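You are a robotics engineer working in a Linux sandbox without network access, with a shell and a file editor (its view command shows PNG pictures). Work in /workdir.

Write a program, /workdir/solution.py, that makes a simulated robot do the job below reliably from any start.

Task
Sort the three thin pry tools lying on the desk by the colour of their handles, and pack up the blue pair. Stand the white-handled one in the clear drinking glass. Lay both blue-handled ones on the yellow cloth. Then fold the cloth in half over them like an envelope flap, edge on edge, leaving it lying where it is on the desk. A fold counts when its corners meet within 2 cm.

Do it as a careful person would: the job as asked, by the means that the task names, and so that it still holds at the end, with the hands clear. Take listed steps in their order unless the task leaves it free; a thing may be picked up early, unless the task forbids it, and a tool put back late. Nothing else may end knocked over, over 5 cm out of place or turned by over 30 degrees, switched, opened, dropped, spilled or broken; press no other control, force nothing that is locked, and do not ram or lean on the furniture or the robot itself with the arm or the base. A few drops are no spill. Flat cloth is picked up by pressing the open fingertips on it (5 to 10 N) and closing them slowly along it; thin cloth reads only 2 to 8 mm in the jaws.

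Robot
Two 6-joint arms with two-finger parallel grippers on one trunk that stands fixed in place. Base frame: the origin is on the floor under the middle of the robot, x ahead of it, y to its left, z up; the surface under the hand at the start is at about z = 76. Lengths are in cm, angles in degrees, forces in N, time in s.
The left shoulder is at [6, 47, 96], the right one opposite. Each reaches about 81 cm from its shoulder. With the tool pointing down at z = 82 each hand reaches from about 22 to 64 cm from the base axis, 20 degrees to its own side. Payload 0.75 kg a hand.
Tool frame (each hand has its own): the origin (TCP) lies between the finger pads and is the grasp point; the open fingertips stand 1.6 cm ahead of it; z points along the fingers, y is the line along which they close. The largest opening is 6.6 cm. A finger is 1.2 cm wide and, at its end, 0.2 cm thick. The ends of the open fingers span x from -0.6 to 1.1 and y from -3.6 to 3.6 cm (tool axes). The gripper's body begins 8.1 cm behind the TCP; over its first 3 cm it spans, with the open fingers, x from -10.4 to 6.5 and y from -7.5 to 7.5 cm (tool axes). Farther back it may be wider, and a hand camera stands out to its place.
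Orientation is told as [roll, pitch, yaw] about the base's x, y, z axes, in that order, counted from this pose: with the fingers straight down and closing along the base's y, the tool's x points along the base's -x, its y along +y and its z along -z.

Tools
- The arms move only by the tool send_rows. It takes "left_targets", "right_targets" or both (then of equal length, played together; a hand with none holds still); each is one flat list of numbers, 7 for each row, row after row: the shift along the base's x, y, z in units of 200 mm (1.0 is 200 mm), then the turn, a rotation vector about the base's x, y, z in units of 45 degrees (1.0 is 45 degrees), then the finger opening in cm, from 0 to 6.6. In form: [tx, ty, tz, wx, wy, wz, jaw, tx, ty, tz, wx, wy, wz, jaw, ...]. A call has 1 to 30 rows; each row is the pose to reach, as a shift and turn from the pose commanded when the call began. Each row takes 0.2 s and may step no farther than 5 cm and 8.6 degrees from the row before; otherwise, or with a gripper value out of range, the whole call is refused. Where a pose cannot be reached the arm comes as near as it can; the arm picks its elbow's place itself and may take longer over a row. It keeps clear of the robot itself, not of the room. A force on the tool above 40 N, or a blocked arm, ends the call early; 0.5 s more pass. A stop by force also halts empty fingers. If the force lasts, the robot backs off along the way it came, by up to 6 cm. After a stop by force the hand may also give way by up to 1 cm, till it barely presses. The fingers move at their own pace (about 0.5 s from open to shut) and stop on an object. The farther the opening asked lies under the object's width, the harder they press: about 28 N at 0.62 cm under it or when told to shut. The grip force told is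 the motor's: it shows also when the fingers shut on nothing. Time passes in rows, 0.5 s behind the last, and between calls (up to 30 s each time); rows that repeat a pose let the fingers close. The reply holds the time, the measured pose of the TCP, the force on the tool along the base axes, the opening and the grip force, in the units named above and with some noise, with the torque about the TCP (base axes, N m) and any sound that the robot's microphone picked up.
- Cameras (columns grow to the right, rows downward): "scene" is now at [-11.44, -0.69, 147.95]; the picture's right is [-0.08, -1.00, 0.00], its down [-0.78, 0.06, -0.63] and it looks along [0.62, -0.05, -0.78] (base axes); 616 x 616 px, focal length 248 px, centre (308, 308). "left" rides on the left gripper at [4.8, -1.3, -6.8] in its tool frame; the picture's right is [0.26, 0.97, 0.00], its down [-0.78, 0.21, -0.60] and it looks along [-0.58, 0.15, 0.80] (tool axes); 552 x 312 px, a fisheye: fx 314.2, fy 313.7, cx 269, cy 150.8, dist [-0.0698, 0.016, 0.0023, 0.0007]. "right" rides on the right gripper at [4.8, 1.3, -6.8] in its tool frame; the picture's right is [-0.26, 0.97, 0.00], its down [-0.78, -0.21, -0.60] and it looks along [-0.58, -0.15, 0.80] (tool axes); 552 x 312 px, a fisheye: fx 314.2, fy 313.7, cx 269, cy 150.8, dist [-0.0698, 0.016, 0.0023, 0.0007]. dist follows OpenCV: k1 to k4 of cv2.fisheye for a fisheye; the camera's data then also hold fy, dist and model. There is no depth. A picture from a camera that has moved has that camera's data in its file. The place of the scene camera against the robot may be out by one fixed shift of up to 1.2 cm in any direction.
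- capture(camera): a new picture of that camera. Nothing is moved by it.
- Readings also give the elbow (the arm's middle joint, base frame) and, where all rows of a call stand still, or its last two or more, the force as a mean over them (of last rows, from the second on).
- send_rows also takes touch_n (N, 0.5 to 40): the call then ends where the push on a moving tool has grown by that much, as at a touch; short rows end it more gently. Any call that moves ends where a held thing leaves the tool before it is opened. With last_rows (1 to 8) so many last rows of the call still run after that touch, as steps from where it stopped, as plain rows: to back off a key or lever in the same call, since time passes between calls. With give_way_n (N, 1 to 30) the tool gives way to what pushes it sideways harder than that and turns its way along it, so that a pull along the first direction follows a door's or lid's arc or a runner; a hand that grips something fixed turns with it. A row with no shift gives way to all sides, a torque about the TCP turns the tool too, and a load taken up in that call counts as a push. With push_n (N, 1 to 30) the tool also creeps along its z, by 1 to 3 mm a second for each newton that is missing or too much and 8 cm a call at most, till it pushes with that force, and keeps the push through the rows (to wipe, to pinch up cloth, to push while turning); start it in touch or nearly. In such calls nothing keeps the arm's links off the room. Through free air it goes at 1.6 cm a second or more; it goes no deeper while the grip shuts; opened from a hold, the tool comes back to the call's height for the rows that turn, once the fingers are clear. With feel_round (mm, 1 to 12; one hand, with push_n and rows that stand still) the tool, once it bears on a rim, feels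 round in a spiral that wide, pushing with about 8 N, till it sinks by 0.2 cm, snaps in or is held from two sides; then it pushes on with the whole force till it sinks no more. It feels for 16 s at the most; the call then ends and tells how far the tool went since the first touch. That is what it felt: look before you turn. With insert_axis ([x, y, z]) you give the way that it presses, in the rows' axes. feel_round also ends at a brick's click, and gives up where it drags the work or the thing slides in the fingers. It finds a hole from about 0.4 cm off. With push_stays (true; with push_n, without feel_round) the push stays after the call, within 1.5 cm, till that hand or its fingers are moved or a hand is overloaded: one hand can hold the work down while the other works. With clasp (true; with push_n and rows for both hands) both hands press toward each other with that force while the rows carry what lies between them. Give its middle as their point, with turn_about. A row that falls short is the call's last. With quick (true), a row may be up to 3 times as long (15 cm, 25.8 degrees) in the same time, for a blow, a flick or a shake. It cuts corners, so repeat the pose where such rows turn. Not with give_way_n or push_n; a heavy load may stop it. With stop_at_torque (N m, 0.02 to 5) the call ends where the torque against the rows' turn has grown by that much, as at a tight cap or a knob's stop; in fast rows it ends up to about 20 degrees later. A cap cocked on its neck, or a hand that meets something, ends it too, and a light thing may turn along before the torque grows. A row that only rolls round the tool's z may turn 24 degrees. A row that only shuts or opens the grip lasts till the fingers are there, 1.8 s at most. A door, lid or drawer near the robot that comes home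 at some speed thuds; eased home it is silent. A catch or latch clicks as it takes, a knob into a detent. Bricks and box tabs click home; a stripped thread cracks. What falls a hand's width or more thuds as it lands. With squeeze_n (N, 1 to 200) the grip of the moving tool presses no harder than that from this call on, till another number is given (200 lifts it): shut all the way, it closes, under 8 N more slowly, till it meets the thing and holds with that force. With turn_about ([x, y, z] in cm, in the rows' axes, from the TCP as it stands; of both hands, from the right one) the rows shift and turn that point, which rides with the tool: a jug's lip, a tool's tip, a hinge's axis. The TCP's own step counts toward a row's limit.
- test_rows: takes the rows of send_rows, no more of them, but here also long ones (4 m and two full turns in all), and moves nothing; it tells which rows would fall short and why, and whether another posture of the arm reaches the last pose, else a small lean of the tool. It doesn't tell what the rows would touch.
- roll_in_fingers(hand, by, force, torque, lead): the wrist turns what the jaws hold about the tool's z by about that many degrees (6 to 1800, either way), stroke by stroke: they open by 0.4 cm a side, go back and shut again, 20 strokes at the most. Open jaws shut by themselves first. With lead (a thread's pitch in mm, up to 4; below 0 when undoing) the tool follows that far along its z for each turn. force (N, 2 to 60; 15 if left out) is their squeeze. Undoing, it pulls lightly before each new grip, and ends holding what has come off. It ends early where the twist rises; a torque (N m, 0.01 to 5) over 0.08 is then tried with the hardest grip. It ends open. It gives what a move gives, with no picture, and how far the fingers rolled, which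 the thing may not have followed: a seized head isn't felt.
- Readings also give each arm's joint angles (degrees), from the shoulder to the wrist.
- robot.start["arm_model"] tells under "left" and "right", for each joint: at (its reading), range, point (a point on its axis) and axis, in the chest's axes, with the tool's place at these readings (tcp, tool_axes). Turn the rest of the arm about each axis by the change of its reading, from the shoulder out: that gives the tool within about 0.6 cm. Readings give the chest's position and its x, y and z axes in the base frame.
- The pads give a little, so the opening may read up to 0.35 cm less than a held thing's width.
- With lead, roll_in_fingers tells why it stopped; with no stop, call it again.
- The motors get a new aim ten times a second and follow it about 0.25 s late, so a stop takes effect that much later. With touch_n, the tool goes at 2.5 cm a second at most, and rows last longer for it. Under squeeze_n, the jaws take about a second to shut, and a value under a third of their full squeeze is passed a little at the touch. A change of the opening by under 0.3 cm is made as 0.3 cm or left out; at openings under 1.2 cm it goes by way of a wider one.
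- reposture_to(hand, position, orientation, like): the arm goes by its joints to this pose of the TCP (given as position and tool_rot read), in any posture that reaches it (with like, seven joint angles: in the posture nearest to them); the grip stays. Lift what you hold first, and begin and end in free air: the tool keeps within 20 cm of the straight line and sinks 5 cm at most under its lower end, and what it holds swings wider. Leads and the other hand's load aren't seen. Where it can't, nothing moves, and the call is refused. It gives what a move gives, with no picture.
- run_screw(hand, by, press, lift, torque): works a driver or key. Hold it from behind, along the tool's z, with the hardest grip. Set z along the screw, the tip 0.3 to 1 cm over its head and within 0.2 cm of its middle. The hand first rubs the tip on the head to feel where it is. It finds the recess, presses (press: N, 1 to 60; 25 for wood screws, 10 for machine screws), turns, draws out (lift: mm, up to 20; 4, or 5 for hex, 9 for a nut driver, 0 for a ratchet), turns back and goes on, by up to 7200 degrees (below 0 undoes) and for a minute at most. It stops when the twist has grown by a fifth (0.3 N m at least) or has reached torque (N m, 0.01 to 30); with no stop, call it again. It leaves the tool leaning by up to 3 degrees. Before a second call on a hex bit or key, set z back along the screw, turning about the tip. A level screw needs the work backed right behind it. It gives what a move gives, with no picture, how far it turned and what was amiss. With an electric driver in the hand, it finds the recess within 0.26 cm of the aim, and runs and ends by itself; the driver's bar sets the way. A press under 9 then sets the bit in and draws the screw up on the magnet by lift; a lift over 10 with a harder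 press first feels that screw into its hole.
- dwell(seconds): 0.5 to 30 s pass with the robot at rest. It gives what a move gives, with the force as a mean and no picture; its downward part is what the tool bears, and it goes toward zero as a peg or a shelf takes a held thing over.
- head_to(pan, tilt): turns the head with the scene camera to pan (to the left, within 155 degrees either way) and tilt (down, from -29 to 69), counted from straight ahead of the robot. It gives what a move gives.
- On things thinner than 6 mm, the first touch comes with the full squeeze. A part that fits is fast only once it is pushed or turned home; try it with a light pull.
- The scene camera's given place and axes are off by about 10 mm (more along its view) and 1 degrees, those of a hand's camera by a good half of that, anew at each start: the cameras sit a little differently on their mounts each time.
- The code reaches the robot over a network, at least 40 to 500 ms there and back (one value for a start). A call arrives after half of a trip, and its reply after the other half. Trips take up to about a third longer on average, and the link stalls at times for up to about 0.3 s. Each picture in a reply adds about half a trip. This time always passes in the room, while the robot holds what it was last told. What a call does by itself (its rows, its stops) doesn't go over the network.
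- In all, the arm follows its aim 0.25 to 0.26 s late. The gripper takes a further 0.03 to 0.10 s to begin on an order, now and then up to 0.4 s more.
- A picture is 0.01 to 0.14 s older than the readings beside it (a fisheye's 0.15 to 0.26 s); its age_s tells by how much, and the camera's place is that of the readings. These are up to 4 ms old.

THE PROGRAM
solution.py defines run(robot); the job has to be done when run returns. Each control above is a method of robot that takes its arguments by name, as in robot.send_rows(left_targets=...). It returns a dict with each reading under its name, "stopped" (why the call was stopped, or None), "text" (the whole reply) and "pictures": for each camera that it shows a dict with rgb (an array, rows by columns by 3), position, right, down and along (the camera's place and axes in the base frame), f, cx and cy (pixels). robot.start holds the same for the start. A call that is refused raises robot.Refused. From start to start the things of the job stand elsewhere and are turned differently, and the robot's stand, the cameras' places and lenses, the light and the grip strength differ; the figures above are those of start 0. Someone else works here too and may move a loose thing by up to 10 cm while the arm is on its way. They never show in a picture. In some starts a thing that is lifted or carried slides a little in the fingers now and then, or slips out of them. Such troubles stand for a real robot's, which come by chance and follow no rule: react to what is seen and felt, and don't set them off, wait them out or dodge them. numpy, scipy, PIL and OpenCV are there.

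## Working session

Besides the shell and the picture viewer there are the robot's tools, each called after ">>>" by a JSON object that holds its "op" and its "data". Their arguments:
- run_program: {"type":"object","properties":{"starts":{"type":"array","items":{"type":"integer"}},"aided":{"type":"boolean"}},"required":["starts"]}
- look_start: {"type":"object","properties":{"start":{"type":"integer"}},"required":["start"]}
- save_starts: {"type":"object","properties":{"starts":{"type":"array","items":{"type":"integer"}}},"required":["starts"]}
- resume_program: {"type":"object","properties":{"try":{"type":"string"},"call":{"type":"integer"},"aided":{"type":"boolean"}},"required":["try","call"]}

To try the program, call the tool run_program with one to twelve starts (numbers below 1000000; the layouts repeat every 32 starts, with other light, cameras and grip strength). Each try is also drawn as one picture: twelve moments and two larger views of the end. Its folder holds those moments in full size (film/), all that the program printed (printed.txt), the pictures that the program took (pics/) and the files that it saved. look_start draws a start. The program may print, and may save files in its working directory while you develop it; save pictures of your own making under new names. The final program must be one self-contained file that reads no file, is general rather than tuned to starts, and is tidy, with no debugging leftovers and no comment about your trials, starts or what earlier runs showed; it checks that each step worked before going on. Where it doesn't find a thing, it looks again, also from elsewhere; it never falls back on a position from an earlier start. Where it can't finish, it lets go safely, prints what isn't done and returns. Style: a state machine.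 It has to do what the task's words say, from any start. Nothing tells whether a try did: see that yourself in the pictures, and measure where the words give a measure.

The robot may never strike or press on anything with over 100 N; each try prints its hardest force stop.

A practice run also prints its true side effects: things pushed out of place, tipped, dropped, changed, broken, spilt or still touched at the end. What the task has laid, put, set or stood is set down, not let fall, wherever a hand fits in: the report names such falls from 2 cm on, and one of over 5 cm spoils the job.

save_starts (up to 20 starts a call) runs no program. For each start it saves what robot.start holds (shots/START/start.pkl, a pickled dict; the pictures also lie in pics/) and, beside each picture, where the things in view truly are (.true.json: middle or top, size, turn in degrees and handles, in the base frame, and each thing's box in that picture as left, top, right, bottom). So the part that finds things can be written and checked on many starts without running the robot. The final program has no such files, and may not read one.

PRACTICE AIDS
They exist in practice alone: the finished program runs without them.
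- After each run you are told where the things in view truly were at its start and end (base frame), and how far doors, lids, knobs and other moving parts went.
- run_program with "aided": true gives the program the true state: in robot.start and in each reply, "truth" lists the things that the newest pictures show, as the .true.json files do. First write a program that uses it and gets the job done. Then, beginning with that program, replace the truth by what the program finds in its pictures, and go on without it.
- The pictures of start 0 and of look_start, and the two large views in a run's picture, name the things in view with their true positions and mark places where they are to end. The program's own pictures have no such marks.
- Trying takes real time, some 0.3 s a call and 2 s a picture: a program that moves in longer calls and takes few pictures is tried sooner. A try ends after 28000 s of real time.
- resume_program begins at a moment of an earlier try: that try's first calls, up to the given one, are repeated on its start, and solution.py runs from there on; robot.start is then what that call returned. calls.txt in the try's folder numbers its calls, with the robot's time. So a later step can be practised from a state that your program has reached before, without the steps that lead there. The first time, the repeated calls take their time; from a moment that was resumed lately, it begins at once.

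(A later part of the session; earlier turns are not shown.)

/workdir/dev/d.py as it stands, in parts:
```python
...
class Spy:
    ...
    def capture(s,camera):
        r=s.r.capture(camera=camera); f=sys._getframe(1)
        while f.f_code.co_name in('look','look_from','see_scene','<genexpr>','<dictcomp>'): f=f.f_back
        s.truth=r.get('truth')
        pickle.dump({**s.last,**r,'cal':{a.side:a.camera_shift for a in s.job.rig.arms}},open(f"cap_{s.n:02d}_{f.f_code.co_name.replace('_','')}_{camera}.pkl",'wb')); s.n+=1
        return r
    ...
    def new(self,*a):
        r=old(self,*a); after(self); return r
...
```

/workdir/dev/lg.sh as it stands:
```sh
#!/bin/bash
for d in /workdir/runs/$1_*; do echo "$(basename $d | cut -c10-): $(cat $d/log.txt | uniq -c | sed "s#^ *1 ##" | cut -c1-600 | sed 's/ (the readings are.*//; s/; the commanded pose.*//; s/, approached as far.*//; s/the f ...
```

View /workdir/runs/050_start693/film.png

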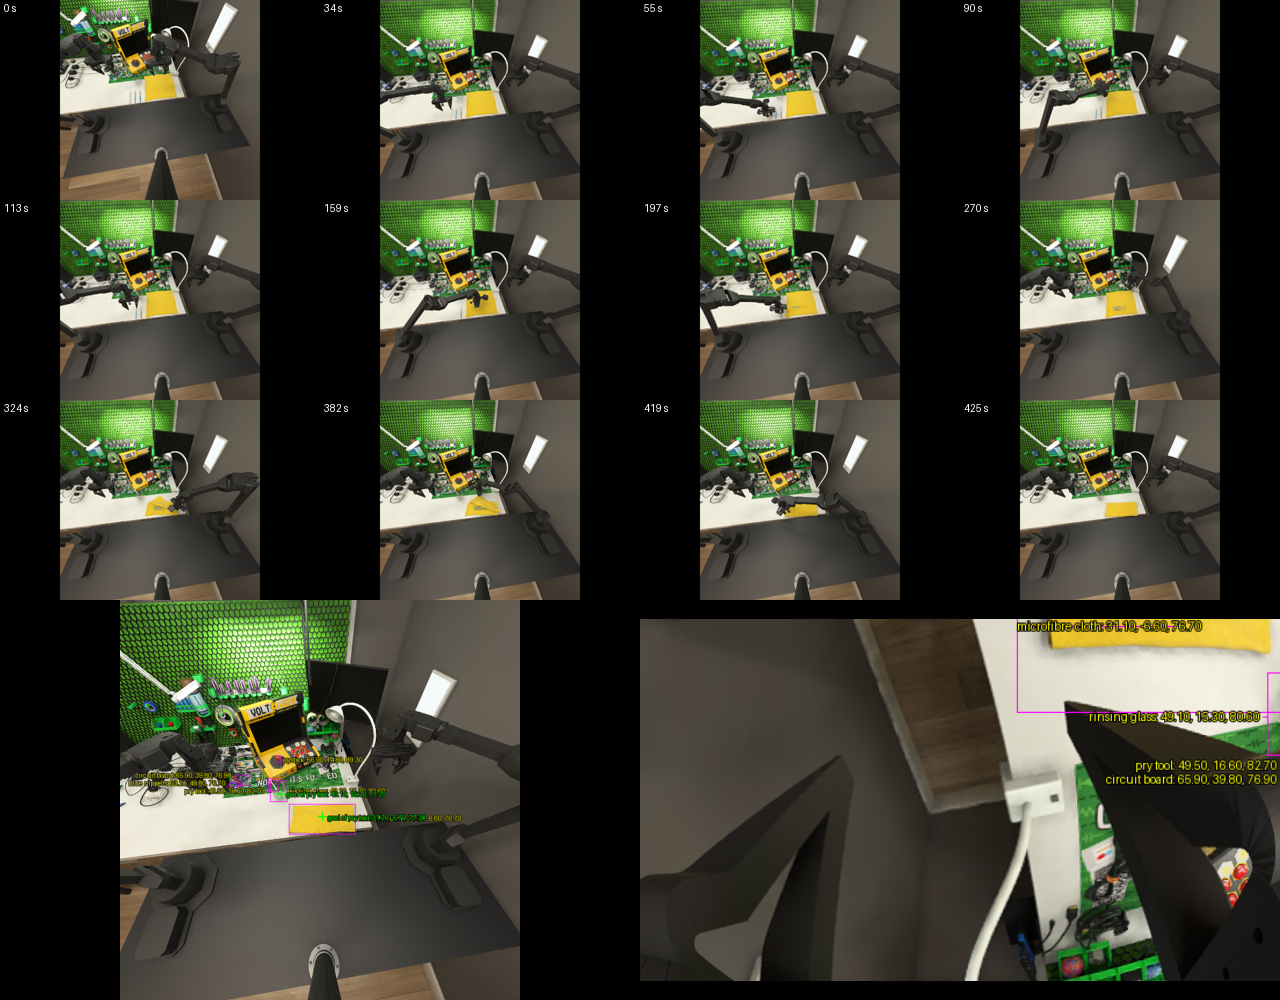

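```bash
cd /workdir; for r in 044 045 046 047; do echo == $r; bash dev/lg.sh $r | grep -E "/2[048]/|/16/" | sed 's/al [0-9.]* [0-9.]*//' | cut -c1-260; done; echo; bash dev/lg.sh 049 | cut -c1-280
```

```text
== 044
181: 0  g0.44/24/0.0 g0.52/0/0.0 arch [0.5 0.2] [0.8 0.3] tip [0.5 0.2] [0.5 -0.7] held [1.7 -1.5 3.3] [1.5 1. 2.2] tip [0.5 0.3] [0.5 -0.6] terr [1. 0.4] [-0.7 0.2] LAID [-1.6 1. -0.7] [-2.5 1.8 -0.4] 2.0 3.1 drag [-0.3 0.4] [1.1 0.6] Done. fmax 7.6 
21: 2 ASKEW_SHORT=0.04 peak2=11.5  g0.61/24/0.0 g0.29/0/0.0 arch [0.5 0.] [1. 0.1] tip [0.1 -0.1] [0.8 -1.1] held [1.4 -1.9 2.9] [2.2 0.8 2.1] tip [0.1 -0.1] [0.7 -1.] terr [0.1 0.4] [-0.1 0.3] LAID [-2.7 1.2 -1.1] [-2.8 1.8 -1.9] 3.2 3.8 drag [0.4 0.] [0.8 0.
85: 3  g0.22/24/0.0 g0.68/0/0.0 arch [0.7 0.] [1. 0.1] tip [0.2 0.] [0.6 -0.8] held [1.8 -1.9 3.3] [1.5 0.9 1.9] tip [0.2 0.] [0.6 -0.8] terr [1.3 0.2] [-0.6 0.4] LAID [-0.9 -0.2 0.2] [-0.9 0.5 1.2] 0.9 1.6 drag [-0.8 -0.1] [1.4 0.1] Done. fmax 7.3 
53: 4 ASKEW_SHORT=0.04  pick_blue: the blue tool is not where it was g0.36/24/0.0 g0.3/0/0.0 arch [0.7 0.] [1.2 0.] tip [0.7 0.3] [0.6 -0.9] held [1.8 -1.7 3.6] [2. 1.2 2.2] tip [0.7 0.3] [0.6 -0.9] terr [-0. 0.] [-0.2 0.6] LAID [0.9 0.1 0.7] [0.1 0.5 0.9] 1.1
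149: 5 ASKEW_SHORT=0.04 peak2=11.5  g0.46/24/0.0 g0.63/0/0.0 arch [0.3 0.] [0.8 0.] tip [-0. -0.1] [0.5 -0.8] held [1.3 -2. 2.8] [1.9 1.3 2.4] tip [-0. -0.1] [0.6 -0.8] terr [0. 0.1] [-0.3 0.6] LAID [0.1 -0.2 1.6] [-0. 0.5 0.9] 1.6 1.0 drag [0.2 -0.1] [0.8 0.]
== 045
149: 0 TILT=1.0 COMP=0  g0.49/24/0.0 g0.58/0/0.0 arch [0.3 1.1] held [1.7 -1. 3.] [1.4 1.2 2.2] tip [0.5 0.4] [0.5 -0.8] LAID [-0.5 -0.2 0.5] [-0. 0.4 1.1] 0.7 1.2 drag [-0.4 -0.4] [1.5 -0.3] Done. fmax 7.6 
181: 1 TILT=1.4 COMP=0  pick_blue: the blue tool is not where it was g0.33/24/0.0 g0.55/0/0.0 arch [0.5 1.2] held [1.6 -1.1 2.9] [1.7 0.8 2.4] tip [0.6 0.3] [0.7 -1.] LAID [-0.6 -0.3 1.] [0.2 0.3 1.] 1.2 1.1 drag [-0.4 -0.3] [1.6 -0.1] Done. fmax 7.8 
85: 2 TILT=0.6 COMP=0.5  pick_white: the white tool is not where it was g0.25/24/0.0 g0.25/0/0.0 arch [0.4 1.3] held [0.7 -1.7 3.1] [1.7 1.4 2.1] tip [0.4 0.] [0.5 -0.6] LAID [-0. 0.1 0.7] [-0.7 0.6 0.9] 0.7 1.3 drag [0.3 -0.1] [1.4 -0.1] Done. fmax 7.6 
21: 3 TILT=0 COMP=0  pick_blue: the blue tool is not where it was g0.64/24/0.0 g0.58/0/0.0 arch [0.6 0.9] held [1.1 -1.2 2.9] [1.8 1.1 2.1] tip [-0. 0.2] [0.5 -0.7] LAID [-0.1 1.3 1.7] [-1.2 1.8 0.5] 2.1 2.2 drag [0.6 0.1] [1.1 0.3] Done. fmax 7.3 
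309: 5 TILT=1.0 COMP=0  g0.25/24/0.0 g0.76/0/0.0 arch [0.3 1.2] held [1.3 -0.8 2.8] [1.9 1. 2.3] tip [0.6 0.5] [0.6 -0.8] LAID [0.3 -0.2 1.] [0. 0.3 1.] 1.1 1.0 drag [0.3 -0.1] [1.2 -0.] Done. fmax 7.6 
53: 6 TILT=1.4 COMP=0  pick_white: the white tool is not where it was g0.26/24/0.0 g0.26/0/0.0 arch [0.7 0.8] held [1.6 -0.6 2.9] [1.9 1.2 2.3] tip [1.1 1.1] [0.7 -0.8] LAID [0.2 0.1 0.7] [-0. 0.5 0.9] 0.7 1.0 drag [0.4 0.1] [0.8 0.2] Done. fmax 11.8 
245: 7 TILT=0.6 COMP=0.5  g0.49/24/0.0 g0.25/0/0.0 arch [0.6 1.4] held [2.3 -1.4 2.7] [2. 1. 2.1] tip [1.5 0.3] [0.7 -1.] LAID [0.6 0.1 1.6] [0.2 0.6 0.7] 1.7 0.9 drag [0.3 -0.3] [1.4 -0.1] Done. fmax 7.3 
213: 8 TILT=0 COMP=0  g0.38/24/0.0 g0.43/0/0.0 arch [0.6 1.3] held [1.2 -1.5 3.] [1.7 1.1 2.3] tip [-0. 0.1] [0.7 -0.9] LAID [1.1 0.4 1.2] [-0.2 0.7 0.9] 1.7 1.2 drag [0.5 -0.1] [1.3 0.] Done. fmax 7.7 
== 046
149: 0 TILT=1.2 COMP=0 STOP=land_flap  g0.21/24/0.0 g0.61/0/0.0 1 [56.3 7.4 76.6 -22.1] [26. -22.3] [49.1, 15.3] 1 [55.9 7.4 76.6 -22.] [23.4 -19.6] [49.1, 15.3] 1 [55.2 7.3 76.7 -22.3] [-10.5 8.7] [49.1, 15.3] 1 [56.1 6.6 79.2 -22.2] [-25.8 20.7] [49.1, 15.3]
== 047
181: 0  pick_blue: the blue tool is not where it was lean6 g0.52/24/0.0 g0.52/0/0.0 arch [0.5 1.3] held [1.3 -0.8 2.6] [2. 1.1 2.1] tip [0.8 0.5] [0.6 -0.7] LAID [0.3 -0.2 1.5] [-0.4 0.7 0.6] 1.5 1.0 drag [0.5 -0.3] [1.3 -0.2] Done. fmax 7.3 
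85: 1  g0.43/24/0.0 g0.65/0/0.0 arch [0.4 0.9] held [1.3 -0.9 2.9] [2. 1.2 2.2] tip [0.8 0.7] [0.6 -0.7] LAID [0.4 0.5 0.7] [-0.6 1.1 0.9] 0.9 1.5 drag [0.3 -0.1] [1. -0.1] Done. fmax 7.8 
21: 2  pick_blue: the blue tool is not where it was g0.49/24/0.0 g0.52/0/0.0 arch [0.6 1.3] held [2.3 -0.7 2.3] [1.9 1.2 2.1] tip [1.9 0.8] [0.6 -0.7] LAID [1.2 0.7 1.5] [-0.2 1.4 0.8] 2.0 1.6 drag [0.5 -0.2] [1.3 -0.2] Done. fmax 7.6 
341: 3  g0.37/24/0.0 g0.26/0/0.0 arch [0.6 1.] held [1.4 -1.1 3.] [1.6 1.5 2.2] tip [0.7 0.5] [0.5 -0.6] LAID [-0.3 0.1 0.6] [-0.4 0.5 0.9] 0.7 1.1 drag [0.3 0.] [1. 0.1] Done. fmax 7.5 

502: 0 short2=2.05 al 1.7 1.4 pick_white: the white tool is not where it was pick_white: the white tool is not where it was g0.23/0/0.0 g0.53/0/0.0 arch [1.4 1.] held [1.8 -0.7 3.1] [1.5 1. 2.3] tip [0.9 0.8] [-0.5 0.9] LAID [-1.3 -0.1 0.1] [-0.6 -0.1 0.7] 1.3 0.9 drag [0.8 0.] [
512: 1 short2=2.05 KEEP=0.8 al 1.8 1.6 pick_white: the white tool is not where it was g0.45/0/0.0 g0.28/0/0.0 arch [1.1 1.1] held [0.9 -1.4 1.6] [2.4 1.1 2.7] tip [0.6 0.9] [0.3 -0.4] LAID [0.1 -0.8 1.2] [0.1 -1. 0.6] 1.4 1.2 drag [0.9 0.] [1. 1.1] Done. fmax 7.6 
509: 2 short2=2.7 al 0.9 2.8 stand_white: left hand out of reach g0.41/0/0.0 g0.63/0/0.0 arch [0.7 0.5] held [1.9 -1. 2.5] [3.3 0.4 2.7] tip [-0.2 -0.] [0.3 -1.] LAID [0.8 -1. 1.] [1.7 -0.8 0.7] 1.6 2.0 drag [0.7 0.] [0.5 0.1] Done. fmax 22.1 
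507: 3 short2=2.05 al 1.0 2.2 g0.27/0/0.0 g0.55/0/0.0 arch [1.2 1.] held [1.1 -1.3 3.] [2. 1.8 1.8] tip [0.3 0.3] [0.7 -0.2] LAID [-0.1 -0.3 0.8] [-0.6 0.6 1.2] 0.9 1.5 drag [1.1 0.2] [1. 0.3] Done. fmax 8.0 
503: 4 short2=2.05 KEEP=0.8 al 1.2 1.5 pick_blue: the blue tool is not where it was lean6 g0.43/0/0.0 g0.56/0/0.0 arch [0.9 0.8] held [1.5 -1. 2.7] [2.1 1.2 2.4] tip [0.5 0.6] [0.6 -0.4] LAID [0. -0.2 0.9] [0.2 0.3 0.9] 0.9 1.0 drag [0.7 0.] [0.8 0.] Done. fmax 8.2 
514: 5 short2=2.7 al 2.3 1.7 g0.22/0/0.0 g0.56/0/0.0 arch [0.9 0.3] held [2.1 -1.4 2.5] [2.5 1.3 2.5] tip [0.8 0.9] [0.2 -0.3] LAID [1.3 -0.1 0.8] [0.2 0.2 0.8] 1.5 0.8 drag [0.8 0.4] [0.4 0.5] Done. fmax 7.3 
515: 6 short2=2.05 al 1.8 1.8 g0.38/0/0.0 g0.3/0/0.0 arch [1. 0.3] held [1.5 -1. 3.1] [2.2 1.1 2.7] tip [0.5 0.9] [0.4 -1.3] LAID [0.2 0. 0.7] [0.2 0.4 0.7] 0.7 0.8 drag [0.8 0.8] [0.3 0.9] Done. fmax 7.7 
510: 7 short2=2.05 KEEP=0.8 al 1.0 2.4 g0.23/0/0.0 g0.55/0/0.0 arch [1.3 0.4] held [2. -0.9 2.9] [2.2 0.8 2.7] tip [1.2 2.2] [0.4 -1.2] LAID [0.7 0.4 0.7] [-0.4 -0. 0.8] 1.1 0.9 drag [0.8 0.6] [0.5 1.4] Done. fmax 7.9 
301: 8 short2=2.7 al 1.5 1.2 lean6 g0.26/0/0.0 g0.46/0/0.0 arch [0.8 0.3] held [2.4 -1. 2.5] [2.6 1.1 2.3] tip [0.8 0.6] [-0.2 0.4] LAID [-0.4 -0. 0.5] [-0.4 0.5 0.8] 0.6 1.0 drag [0.3 0.2] [0.5 0.5] Done. fmax 7.8 
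516: 9 short2=2.05 al 1.3 2.0 g0.23/0/0.0 g0.64/0/0.0 arch [0.6 0.9] held [1.4 -1.3 2.8] [2.2 1.5 2.3] tip [1.3 1.5] [1.1 -1.1] LAID [0.8 0.2 0.6] [-1. 0.3 0.7] 1.0 1.3 drag [0.4 0.2] [0.9 0.9] Done. fmax 7.2 
513: 10 short2=2.05 KEEP=0.8 al 1.4 1.8 g0.24/0/0.0 g0.66/0/0.0 arch [0.8 0.5] held [1.2 -1.3 2.1] [2.2 1.8 2.6] tip [0.8 1.4] [0.2 -0.3] LAID [0.2 -0.3 0.8] [0.1 0.3 0.7] 0.9 0.8 drag [0.4 0.3] [0.4 0.4] Done. fmax 7.7 
517: 11 short2=2.7 al 0.7 2.5 pick_white: the white tool is not where it was g0.24/0/0.0 g0.59/0/0.0 arch [0.9 0.7] held [2.1 -1.1 3.1] [2.7 1.4 2.5] tip [0.8 1.4] [0.4 -0.8] LAID [0.6 0.1 0.9] [0.1 0.6 0.8] 1.1 1.0 drag [0.7 0.1] [0.8 0.1] Done. fmax 7.1 
```

```bash
cd /workdir; cat dev/m.py
```

```text
"""Stands the white pry tool in the glass, lays the two blue ones on the cloth and folds the cloth over them.

Lengths are in cm, angles in degrees, forces in N, all in the robot's base frame.
"""
import contextlib
from typing import NamedTuple

import cv2
import numpy as np
from scipy import ndimage, optimize
from scipy.spatial.transform import Rotation


# ---------------------------------------------------------------- geometry

DOWN = np.diag([-1.0, 1.0, -1.0])       # tool axes with the fingers straight down
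FINGERTIP = np.array([0.0, 0.0, 1.6])   # between the fingertips, in the tool frame
HAND_LENGTH = 21.6                      # from the wrist to the fingertips
REACH = 58.0                            # from the shoulder to the wrist, arm not stretched
OPEN = 6.6
HAND_OUTLINE = np.array([(x, sign * y, z) for sign in (-1, 1) for x, y, z in (      # in the tool frame
    (-10.4, 2.2, -8.1), (-6.0, 2.2, -8.1), (0.0, 7.5, -8.1), (0.0, 4.5, -6.0), (0.0, 3.0, -2.0), (6.5, 1.5, -5.8))])

# A pose is one vector: fingertips x, y, z; yaw; lean of the fingers toward x and y; jaw.
XY, XYZ, Z, YAW, LEAN, JAW = slice(0, 2), slice(0, 3), 2, 3, slice(4, 6), 6


def heading(degrees):
    return np.array([np.cos(np.radians(degrees)), np.sin(np.radians(degrees))])


def bearing(vector):
    return np.degrees(np.arctan2(vector[1], vector[0]))


def wrap(degrees):
    return (degrees + 180.0) % 360.0 - 180.0


def length(vector):
    return float(np.linalg.norm(vector))


def pose(xy, z, yaw, lean=(0.0, 0.0), jaw=OPEN):
    return np.array([xy[0], xy[1], z, yaw, lean[0], lean[1], jaw], float)


def changed(q, xy=None, z=None, yaw=None, lean=None, jaw=None):
    q = q.copy()
    for part, value in ((XY, xy), (Z, z), (YAW, yaw), (LEAN, lean), (JAW, jaw)):
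        if value is not None:
            q[part] = value
    return q


def leaning(lean):
    return Rotation.from_rotvec([lean[1], -lean[0], 0.0], degrees=True).as_matrix()


def axes_of(q):
    return leaning(q[LEAN]) @ Rotation.from_euler("z", q[YAW], degrees=True).as_matrix() @ DOWN


def tcp_of(q):
    return q[XYZ] - axes_of(q) @ FINGERTIP


def turn_between(a, b):
    return Rotation.from_matrix(axes_of(b) @ axes_of(a).T).as_rotvec(degrees=True)


def glide(a, b, step=3.0, turn=7.0):
    """Evenly spaced poses after a, up to b."""
    rows = max(length(tcp_of(b) - tcp_of(a)) / step,
               (abs(b[YAW] - a[YAW]) + length(b[LEAN] - a[LEAN])) / turn, 1.0)
    return list(np.linspace(a, b, int(np.ceil(rows)) + 1)[1:])


# ---------------------------------------------------------------- arms

class Setback(Exception):
    """A step did not work; the job goes on from a new look."""


class OutOfReach(Setback):
    """An arm stopped short of a pose."""


class Blocked(Setback):
    """A hand met something on its way down."""


class Arm:
    def __init__(self, side, start):
        self.side = side
        self.shoulder = (np.array(start["chest position"])
                         + np.array(start["chest axes"]).T @ start["arm_model"][side]["point"][1])
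        self.camera_shift = np.zeros(3)
        self.aim = pose((0.0, 0.0), 0.0, 0.0)
        self.read(start)
        self.aim = changed(self.at, jaw=min(self.gap, OPEN))
        self.eye = self.axes.T @ (np.array(start["pictures"][side]["position"]) - self.tcp)

    def read(self, reply):
        side = self.side
        self.tcp = np.array(reply[side + "_position"], float)
        self.axes = Rotation.from_euler("xyz", reply[side + "_tool_rot"], degrees=True).as_matrix() @ DOWN
        self.gap = reply[side + "_finger_gap"]
        self.force = np.array(reply.get(side + "_mean force", reply[side + "_ft_force"]), float)
        fingers = self.axes[:, 2]
        lean = np.degrees(np.arccos(np.clip(-fingers[2], -1, 1))) * heading(bearing(fingers))
        yaw = bearing((leaning(lean).T @ self.axes @ DOWN)[:, 0])
        tip = self.tcp + self.axes @ FINGERTIP
        self.at = pose(tip, tip[2], self.aim[YAW] + wrap(yaw - self.aim[YAW]), lean, self.aim[JAW])

    @property
    def lag(self):
        return self.at[XYZ] - self.aim[XYZ]

    @property
    def holding(self):
        return self.aim[JAW] == 0.0 and self.gap > 0.03

    def wrist(self, q):
        return q[XYZ] - HAND_LENGTH * axes_of(q)[:, 2]

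    def stretch(self, q):
        return length(self.wrist(q) - self.shoulder)

    def drawn_in(self, q):
        """The pose, moved toward the shoulder as far as it takes to be in reach."""
        offset = self.wrist(q) - self.shoulder
        room = np.sqrt(max(REACH ** 2 - offset[Z] ** 2, 0.0))
        return changed(q, xy=q[XY] - max(length(offset[XY]) - room, 0.0) * heading(bearing(offset)))

    def twist(self, q):
        """How far the pose turns the hand from the middle of the wrist's range."""
        return wrap(q[YAW] - bearing(self.wrist(q) - self.shoulder))

    def unwound(self, q):
        """The same pose with its yaw counted the way the wrist can get there."""
        return changed(q, yaw=bearing(self.wrist(q) - self.shoulder) + self.twist(q))

    def viewpoint(self, point, distance, yaw, off_fingers=27.0, jaw=OPEN):
        """The steepest pose in reach whose camera sees the point so many degrees off the fingers' axis."""
        ray = np.array([-np.sin(np.radians(off_fingers)), -self.eye[1] / 10.0, np.cos(np.radians(off_fingers))])
        for slant in range(16, 52, 3):
            q = pose((0.0, 0.0), 0.0, yaw, (slant - off_fingers) * heading(yaw), jaw)
            q[XYZ] = point - axes_of(q) @ (self.eye - FINGERTIP + distance * ray)
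            if self.stretch(q) < REACH - 1.0:
                break
        return self.unwound(q)

    def rows(self, path):
        origin = tcp_of(self.aim)
        return [float(v) for q in path
                for v in (*(tcp_of(q) - origin) / 20.0, *turn_between(self.aim, q) / 45.0, q[JAW])]


class Rig:
    """Moves the arms and keeps track of what they were last told."""

    def __init__(self, robot):
        self.robot = robot
        self.arms = [Arm(side, robot.start) for side in ("left", "right")]

    def read(self, reply):
        for arm in self.arms:
            arm.read(reply)

    def can_follow(self, arm, path):
        picks = np.unique(np.linspace(0, len(path) - 1, 30).round().astype(int))
        try:
            reply = self.robot.test_rows(**{arm.side + "_targets": arm.rows([path[i] for i in picks])})
        except self.robot.Refused:
            return False
        return "fall short" not in reply["text"]

    def play(self, paths):
        """Plays one list of poses for each arm, all together."""
        count = max(len(path) for path in paths.values())
        paths = {arm: path + path[-1:] * (count - len(path)) for arm, path in paths.items()}
        for first in range(0, count, 30):
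            parts = {arm: path[first:first + 30] for arm, path in paths.items()}
            reply = self.robot.send_rows(**{arm.side + "_targets": arm.rows(part) for arm, part in parts.items()})
            for arm, part in parts.items():
                arm.aim = part[-1].copy()
            self.read(reply)
            shortfall = next((key for key in reply if "out of reach" in key), None)
            if reply["stopped"] or shortfall:
                for arm in parts:
                    arm.aim = arm.at.copy()
                raise Setback(reply["stopped"]) if reply["stopped"] else OutOfReach(shortfall)

    def move(self, arm, *poses, step=3.0, rest=0):
        path = [arm.aim]
        for q in poses:
            path += glide(path[-1], q, step)
        self.play({arm: path[1:] + path[-1:] * rest})

    def shift(self, arm, by, step=3.0, rest=0):
        q = arm.aim.copy()
        q[XYZ] += by
        self.move(arm, q, step=step, rest=rest)

    def route(self, arm, q, height):
        """Up to the height, across, and down to the pose."""
        q = arm.unwound(q)
        above = [arm.drawn_in(changed(end, z=height)) if end[Z] < height else end for end in (arm.aim, q)]
        path = [arm.aim]
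        for stop in (*above, q):
            if length(stop - path[-1]) > 1e-6:
                path += glide(path[-1], stop)
        return path[1:] or [q]

    def travel(self, arm, q, height):
        self.play({arm: self.route(arm, q, height)})

    def steer(self, goals, step=0.6, within=0.2):
        """Brings each arm's fingertips to its point in short moves that make up for the lag as it changes."""
        lags = {arm: arm.lag for arm in goals}
        moves = max((length(goal - arm.at[XYZ]) for arm, goal in goals.items()), default=0.0) / step + 8
        for _ in range(int(moves)):
            paths = {}
            for arm, goal in goals.items():
                error = goal - arm.at[XYZ]
                if length(error) > within and length(arm.lag - lags[arm]) < 4.5:
                    q = arm.aim.copy()
                    q[XY] += error[XY] * step / max(length(error[XY]), step)
                    q[Z] += np.clip(error[Z], -step, step)
                    paths[arm] = [q]
            if not paths:
                return
            self.play(paths)
            if any(arm.force[2] > 17.0 for arm in paths):
                raise Blocked("something is under the hand")

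    def press(self, arm, spot, force):
        """Lowers the fingertips onto a spot in small steps until they bear on it."""
        top, first_force = arm.at[Z], arm.force[2]
        free_force, free_lag, least_force = first_force, arm.lag[Z], np.inf
        for _ in range(26):
            high = arm.at[Z] > spot[Z] + 0.9
            sideways = np.clip(spot[XY] - arm.at[XY], -0.2, 0.2) * high
            self.shift(arm, (*sideways, -0.25), rest=2)
            least_force = min(least_force, arm.force[2])
            if arm.at[Z] > spot[Z] + 0.9 and arm.force[2] - least_force > 5.0:
                raise Blocked("something is under the fingers")
            if high or top - arm.at[Z] < 0.25:
                free_force, free_lag = arm.force[2], arm.lag[Z]
            elif arm.lag[Z] - free_lag < 0.08:
                free_force, free_lag = min(arm.force[2], free_force + 1.0), arm.lag[Z]
            elif arm.force[2] - free_force > force - 1.5:
                return
            if arm.force[2] - first_force > 25.0 or arm.at[Z] < spot[Z] - 1.5:
                break
        raise Setback("no touch at the height of the desk")

    def ease(self, arm):
        """Takes the load off fingertips that bear on something."""
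        touch = arm.at[Z]
        self.shift(arm, (0.0, 0.0, 0.3), rest=1)
        for _ in range(24):
            if arm.at[Z] > touch + 0.025:
                return
            self.shift(arm, (0.0, 0.0, 0.12), rest=1)

    def grip(self, arms, jaws):
        """Goes through finger openings without moving the hands, taking up again where a call ends early."""
        for first in range(len(jaws)):
            try:
                return self.play({arm: [changed(arm.aim, jaw=jaw) for jaw in jaws[first:]] for arm in arms})
            except Setback:
                if first == len(jaws) - 1:
                    raise

    def look(self, arm):
        self.play({arm: [arm.aim]})
        return View(self.robot.capture(camera=arm.side)["pictures"][arm.side], arm.axes @ arm.camera_shift)

    def look_from(self, arm, q, height):
        """Takes a picture from the pose, or from as near to it as the arm gets."""
        with contextlib.suppress(OutOfReach):
            self.travel(arm, arm.drawn_in(q), height)
        return self.look(arm)
```

```bash
cd /workdir/runs/050_start605; ls | head -50; grep -n -i "reach\|stop" calls.txt | head; sed -n 40,125p calls.txt | cut -c1-200
```

```text
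calls.txt
cap_00_seecloth_scene.pkl
cap_01_seecloth_scene.pkl
cap_02_checkcamera_right.pkl
cap_03_checkcamera_left.pkl
cap_04_seecorner_left.pkl
cap_05_viewsround_left.pkl
cap_06_seeglass_left.pkl
cap_07_viewsround_left.pkl
cap_08_findtool_left.pkl
cap_09_pick_left.pkl
cap_10_pick_left.pkl
cap_11_seeglass_left.pkl
cap_12_viewsround_left.pkl
cap_13_viewsround_left.pkl
cap_14_viewsround_left.pkl
cap_15_viewsround_left.pkl
cap_16_viewsround_left.pkl
cap_17_viewsround_left.pkl
cap_18_viewsround_left.pkl
cap_19_viewsround_left.pkl
cap_20_viewsround_left.pkl
cap_21_viewsround_left.pkl
cap_22_seeglass_left.pkl
cap_23_seeglass_left.pkl
cap_24_viewsround_left.pkl
cap_25_findtool_left.pkl
cap_26_pick_left.pkl
cap_27_pick_left.pkl
cap_28_layblue_left.pkl
cap_29_checkblue_left.pkl
cap_30_viewsround_left.pkl
cap_31_findtool_left.pkl
cap_32_pick_left.pkl
cap_33_pick_left.pkl
cap_34_layblue_left.pkl
cap_35_checkblue_left.pkl
cap_36_checkcloth_scene.pkl
cap_37_seecorner_left.pkl
cap_38_comedownon_left.pkl
cap_39_comedownon_left.pkl
cap_40_press_left.pkl
cap_41_pinched_left.pkl
cap_42_seecorner_right.pkl
cap_43_comedownon_right.pkl
cap_44_comedownon_right.pkl
cap_45_press_right.pkl
cap_46_pinched_right.pkl
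cap_47_report_scene.pkl
cap_48_report_scene.pkl
40 47.7 s send_rows
41 48.9 s send_rows
42 50.1 s send_rows
43 51.3 s send_rows
44 52.4 s send_rows
45 53.6 s send_rows
46 54.8 s send_rows
47 56.0 s send_rows
48 56.9 s send_rows
49 57.9 s send_rows
50 58.9 s send_rows
51 59.9 s send_rows
52 62.0 s send_rows
53 63.4 s send_rows
54 65.8 s send_rows
55 67.2 s send_rows
56 67.9 s send_rows
57 68.0 s capture
58 68.2 s test_rows
59 73.0 s send_rows
60 73.8 s send_rows
61 74.5 s send_rows
62 75.3 s send_rows
63 76.1 s send_rows
64 76.9 s send_rows
65 77.6 s send_rows
66 78.4 s send_rows
67 79.2 s send_rows
68 80.0 s send_rows
69 80.8 s send_rows
70 81.5 s send_rows
71 82.3 s send_rows
72 83.1 s send_rows
73 83.9 s send_rows
74 84.7 s send_rows
75 85.4 s send_rows
76 86.2 s send_rows
77 87.0 s send_rows
78 87.8 s send_rows
79 88.8 s send_rows
80 89.7 s send_rows
81 90.7 s send_rows
82 91.7 s send_rows
83 92.7 s send_rows
84 93.6 s send_rows
85 94.6 s send_rows
86 95.6 s send_rows
87 96.6 s send_rows
88 97.6 s send_rows
89 98.5 s send_rows
90 99.5 s send_rows
91 100.5 s send_rows
92 101.5 s send_rows
93 102.6 s send_rows
94 103.6 s send_rows
95 104.6 s send_rows
96 105.6 s send_rows
97 106.5 s send_rows
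98 107.5 s send_rows
99 108.5 s send_rows
100 109.5 s send_rows
101 112.3 s send_rows
102 113.8 s send_rows
103 114.5 s send_rows
104 119.7 s send_rows
105 120.5 s send_rows
106 120.6 s capture
107 123.1 s send_rows
108 123.9 s send_rows
109 123.9 s capture
110 126.6 s send_rows
111 127.4 s send_rows
112 127.7 s capture
113 130.5 s send_rows
114 131.3 s send_rows
115 131.4 s capture
116 134.1 s send_rows
117 134.9 s send_rows
118 135.0 s capture
119 138.3 s send_rows
120 139.1 s send_rows
121 139.1 s capture
122 142.8 s send_rows
123 143.6 s send_rows
124 143.7 s capture
125 148.0 s send_rows
```

```bash
cd /workdir; cp solution.py /tmp/dev050.py; cat > solution.py <<'P'
import numpy as np
def run(robot):
    s=robot.start
    print(s['text'][:900])
    for cam in ('left','scene','right'):
        r=robot.capture(camera=cam)
        for t in r.get('truth') or []:
            if 'pry' in t['name'] or 'glass' in t['name']: print(cam,t)
P
```

```text
(no output)
```

>>> {"op": "resume_program", "data": {"try": "050_start605", "call": 78, "aided": true}}

```text
start 605: the program ran to its end; ended at 88 s after 3 calls; force stops 0; side effects: spudger is still touched; spudger does not stay where it was left; picture: runs/051_start605/film.png
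truly, at the start (base frame, cm): pry tool middle [30.3, 24.0, 76.4], turned -90.0 degrees; beaker top [44.7, 23.9, 77.2], turned 164.0 degrees; pry tool middle [30.3, 19.0, 76.4], turned -90.0 degrees; microfibre cloth middle [40.3, -7.3, 76.3], its own corners [[23.8, 9.7, 76.3], [23.5, -22.7, 76.4], [55.8, -23.5, 76.5], [56.0, 8.8, 76.7]], 100% lying open; pry tool middle [30.3, 14.0, 76.4], turned -90.0 degrees; right desk area top [40.2, -7.2, 76.0], turned -90.0 degrees; rinsing glass middle [44.7, 23.9, 80.6], turned 164.0 degrees; coin button middle [67.9, 27.0, 87.5], slid to -0.0 (shut 0.0, open 0.3); joystick middle [66.9, 14.8, 89.3], turned to -0.0 degrees (shut 0.0, open -12.0); screen link lead middle [78.6, 31.4, 98.8]; nippers handle middle [60.3, 46.7, 76.7], turned to -0.0 degrees (shut 0.0, open 14.0); blue nippers middle [63.2, 45.8, 76.7], turned -129.0 degrees; circuit board middle [65.9, 39.8, 76.9], turned -38.0 degrees; video plug middle [69.1, 42.5, 76.8], turned -38.0 degrees; task lamp switch middle [54.6, -26.2, 78.8], slid to 0.0 (shut 0.0, open 0.7); board power plug middle [70.2, 41.0, 76.7], turned -38.0 degrees
truly, at the end (base frame, cm): pry tool middle [44.6, 25.9, 83.3], turned 158.0 degrees; beaker top [44.8, 23.6, 77.2], turned 164.0 degrees; pry tool middle [30.3, 19.0, 76.4], turned -90.0 degrees; microfibre cloth middle [40.3, -7.3, 76.3], its own corners [[23.8, 9.7, 76.3], [23.5, -22.7, 76.4], [55.8, -23.5, 76.5], [56.0, 8.8, 76.7]], 100% lying open; pry tool middle [30.3, 14.0, 76.4], turned -90.0 degrees; right desk area top [40.2, -7.2, 76.0], turned -90.0 degrees; rinsing glass middle [44.8, 23.6, 80.6], turned 164.0 degrees; coin button middle [67.9, 27.0, 87.5], slid to -0.0 (shut 0.0, open 0.3); joystick middle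 [66.9, 14.8, 89.3], turned to -0.0 degrees (shut 0.0, open -12.0); circuit board middle [65.9, 39.8, 76.9], turned -38.0 degrees; nippers handle middle [60.3, 46.7, 76.7], turned to -0.0 degrees (shut 0.0, open 14.0); blue nippers middle [63.2, 45.8, 76.7], turned -129.0 degrees; barrel plug middle [71.9, 36.7, 76.7], turned -139.0 degrees; video plug middle [69.1, 42.5, 76.8], turned -38.0 degrees; board power plug middle [70.2, 41.0, 76.7], turned -38.0 degrees; arcade control panel middle [72.1, 8.9, 85.3], turned to -0.0 degrees (shut 0.0, open 75.0)
truly, parts that move: coin button slides from 0 (shut) to 3 (open) mm: -0 at the start, -0 to -0 on the way, -0 at the end; joystick turns from 0 (shut) to -12 (open) degrees: -0 at the start, -0 to -0 on the way, -0 at the end; nippers handle turns from 0 (shut) to 14 (open) degrees: -0 at the start, -0 to -0 on the way, -0 at the end; task lamp switch slides from 0 (shut) to 7 (open) mm: 0 at the start, 0 to 0 on the way, 0 at the end; start button slides from 0 (shut) to 3 (open) mm: -0 at the start, -0 to -0 on the way, -0 at the end; select button slides from 0 (shut) to 3 (open) mm: -0 at the start, -0 to -0 on the way, -0 at the end; b button slides from 0 (shut) to 3 (open) mm: -0 at the start, -0 to -0 on the way, -0 at the end; a button slides from 0 (shut) to 3 (open) mm: -0 at the start, -0 to -0 on the way, -0 at the end
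time_s: 87.8
left_position: [44.89, 26.38, 87.98]
left_tool_rot: [0.7, 68.2, -89.4]
left_ft_force: [-11.9, 19.6, 17.6]
left_wrist_torque: [-0.17, 0.15, -0.22]
left_finger_gap: 0.55
left_finger_force: 24.5
left_joint angles: [45.2, 55.2, 0.0, 60.1, -46.8, 115.8, -44.9]
left_elbow: [25.71, 27.11, 108.19]
right_position: [31.89, -32.07, 104.94]
right_tool_rot: [0.7, 0.5, 0.2]
right_ft_force: [1.9, 0.6, 0.2]
right_wrist_torque: [-0.01, -0.01, 0.03]
right_finger_gap: 6.59
right_finger_force: 0.2
right_joint angles: [29.4, -11.3, 0.0, 104.5, 0.9, 86.9, 29.1]
right_elbow: [6.0, -46.99, 126.6]
left joints allow a turn about the tool's z of: [130.0, -220.0]
chest position: [-0.02, -0.01, 96.0]
chest axes: [[1.0, 0.0, 0.0003], [0.0, 1.0, 0.0], [-0.0003, 0.0, 1.0]]
head pan, tilt: [-6.5, 53.0]
left {'name': 'pry tool', 'centre': [44.6, 25.9, 83.3], 'size': [0.7, 0.7, 13.5], 'yaw': 158.0, 'tilt': 27, 'foot_top_z': [77.0, 89.5]}
left {'name': 'pry tool', 'centre': [30.3, 19.0, 76.4], 'size': [0.7, 0.7, 13.5], 'yaw': -90.0, 'tilt': 90, 'foot_top_z': [76.0, 76.7]}
left {'name': 'pry tool', 'centre': [30.3, 14.0, 76.4], 'size': [0.7, 0.7, 13.5], 'yaw': -90.0, 'tilt': 90, 'foot_top_z': [76.0, 76.7]}
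left {'name': 'rinsing glass', 'centre': [44.8, 23.6, 80.6], 'size': [8.0, 7.8, 9.2], 'yaw': 164.0, 'tilt': 0, 'foot_top_z': [76.0, 85.2]}
scene {'name': 'pry tool', 'centre': [44.6, 25.9, 83.3], 'size': [0.7, 0.7, 13.5], 'yaw': 158.0, 'tilt': 27, 'foot_top_z': [77.0, 89.5]}
scene {'name': 'pry tool', 'centre': [30.3, 19.0, 76.4], 'size': [0.7, 0.7, 13.5], 'yaw': -90.0, 'tilt': 90, 'foot_top_z': [76.0, 76.7]}
scene {'name': 'pry tool', 'centre': [30.3, 14.0, 76.4], 'size': [0.7, 0.7, 13.5], 'yaw': -90.0, 'tilt': 90, 'foot_top_z': [76.0, 76.7]}
scene {'name': 'rinsing glass', 'centre': [44.8, 23.6, 80.6], 'size': [8.0, 7.8, 9.2], 'yaw': 164.0, 'tilt': 0, 'foot_top_z': [76.0, 85.2]}
right {'name': 'pry tool', 'centre': [44.6, 25.9, 83.3], 'size': [0.7, 0.7, 13.5], 'yaw': 158.0, 'tilt': 27, 'foot_top_z': [77.0, 89.5]}
right {'name': 'pry tool', 'centre': [30.3, 19.0, 76.4], 'size': [0.7, 0.7, 13.5], 'yaw': -90.0, 'tilt': 90, 'foot_top_z': [76.0, 76.7]}
right {'name': 'pry tool', 'centre': [30.3, 14.0, 76.4], 'size': [0.7, 0.7, 13.5], 'yaw': -90.0, 'tilt': 90, 'foot_top_z': [76.0, 76.7]}
right {'name': 'rinsing glass', 'centre': [44.8, 23.6, 80.6], 'size': [8.0, 7.8, 9.2], 'yaw': 164.0, 'tilt': 0, 'foot_top_z': [76.0, 85.2]}
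```

```bash
cd /workdir/runs/051_start605; ls . pics film
```

```text
.:
calls.txt
film
film.png
pics
printed.txt
solution.py

film:
00_0s.png
01_7s.png
02_20s.png
03_26s.png
04_38s.png
05_43s.png
06_55s.png
07_60s.png
08_73s.png
09_78s.png
10_88s.png
11_88s.png

pics:
094_left.json
094_left.png
095_scene.json
095_scene.png
096_right.json
096_right.png
```

View /workdir/runs/051_start605/film.png

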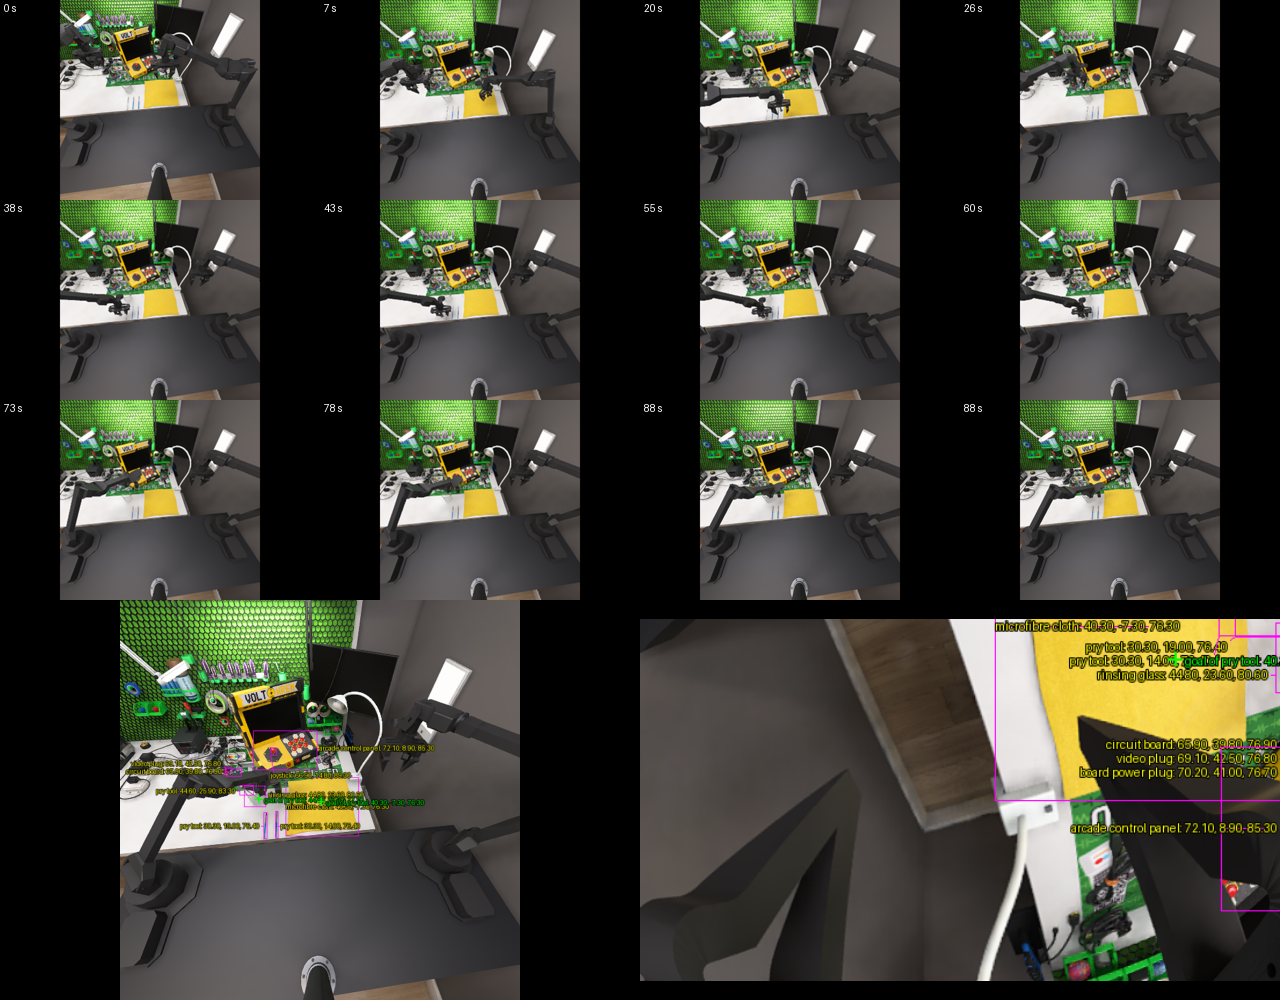

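```bash
cd /workdir/runs/051_start605; python3 -c "
from PIL import Image
a=Image.open('pics/094_left.png').resize((1104,624)); b=Image.open('pics/095_scene.png').crop((100,200,320,380)).resize((762,624),Image.LANCZOS)
m=Image.new('RGB',(1866,624)); m.paste(a,(0,0)); m.paste(b,(1104,0)); m.save('/workdir/dev/a.png')"
```

```text
(no output)
```

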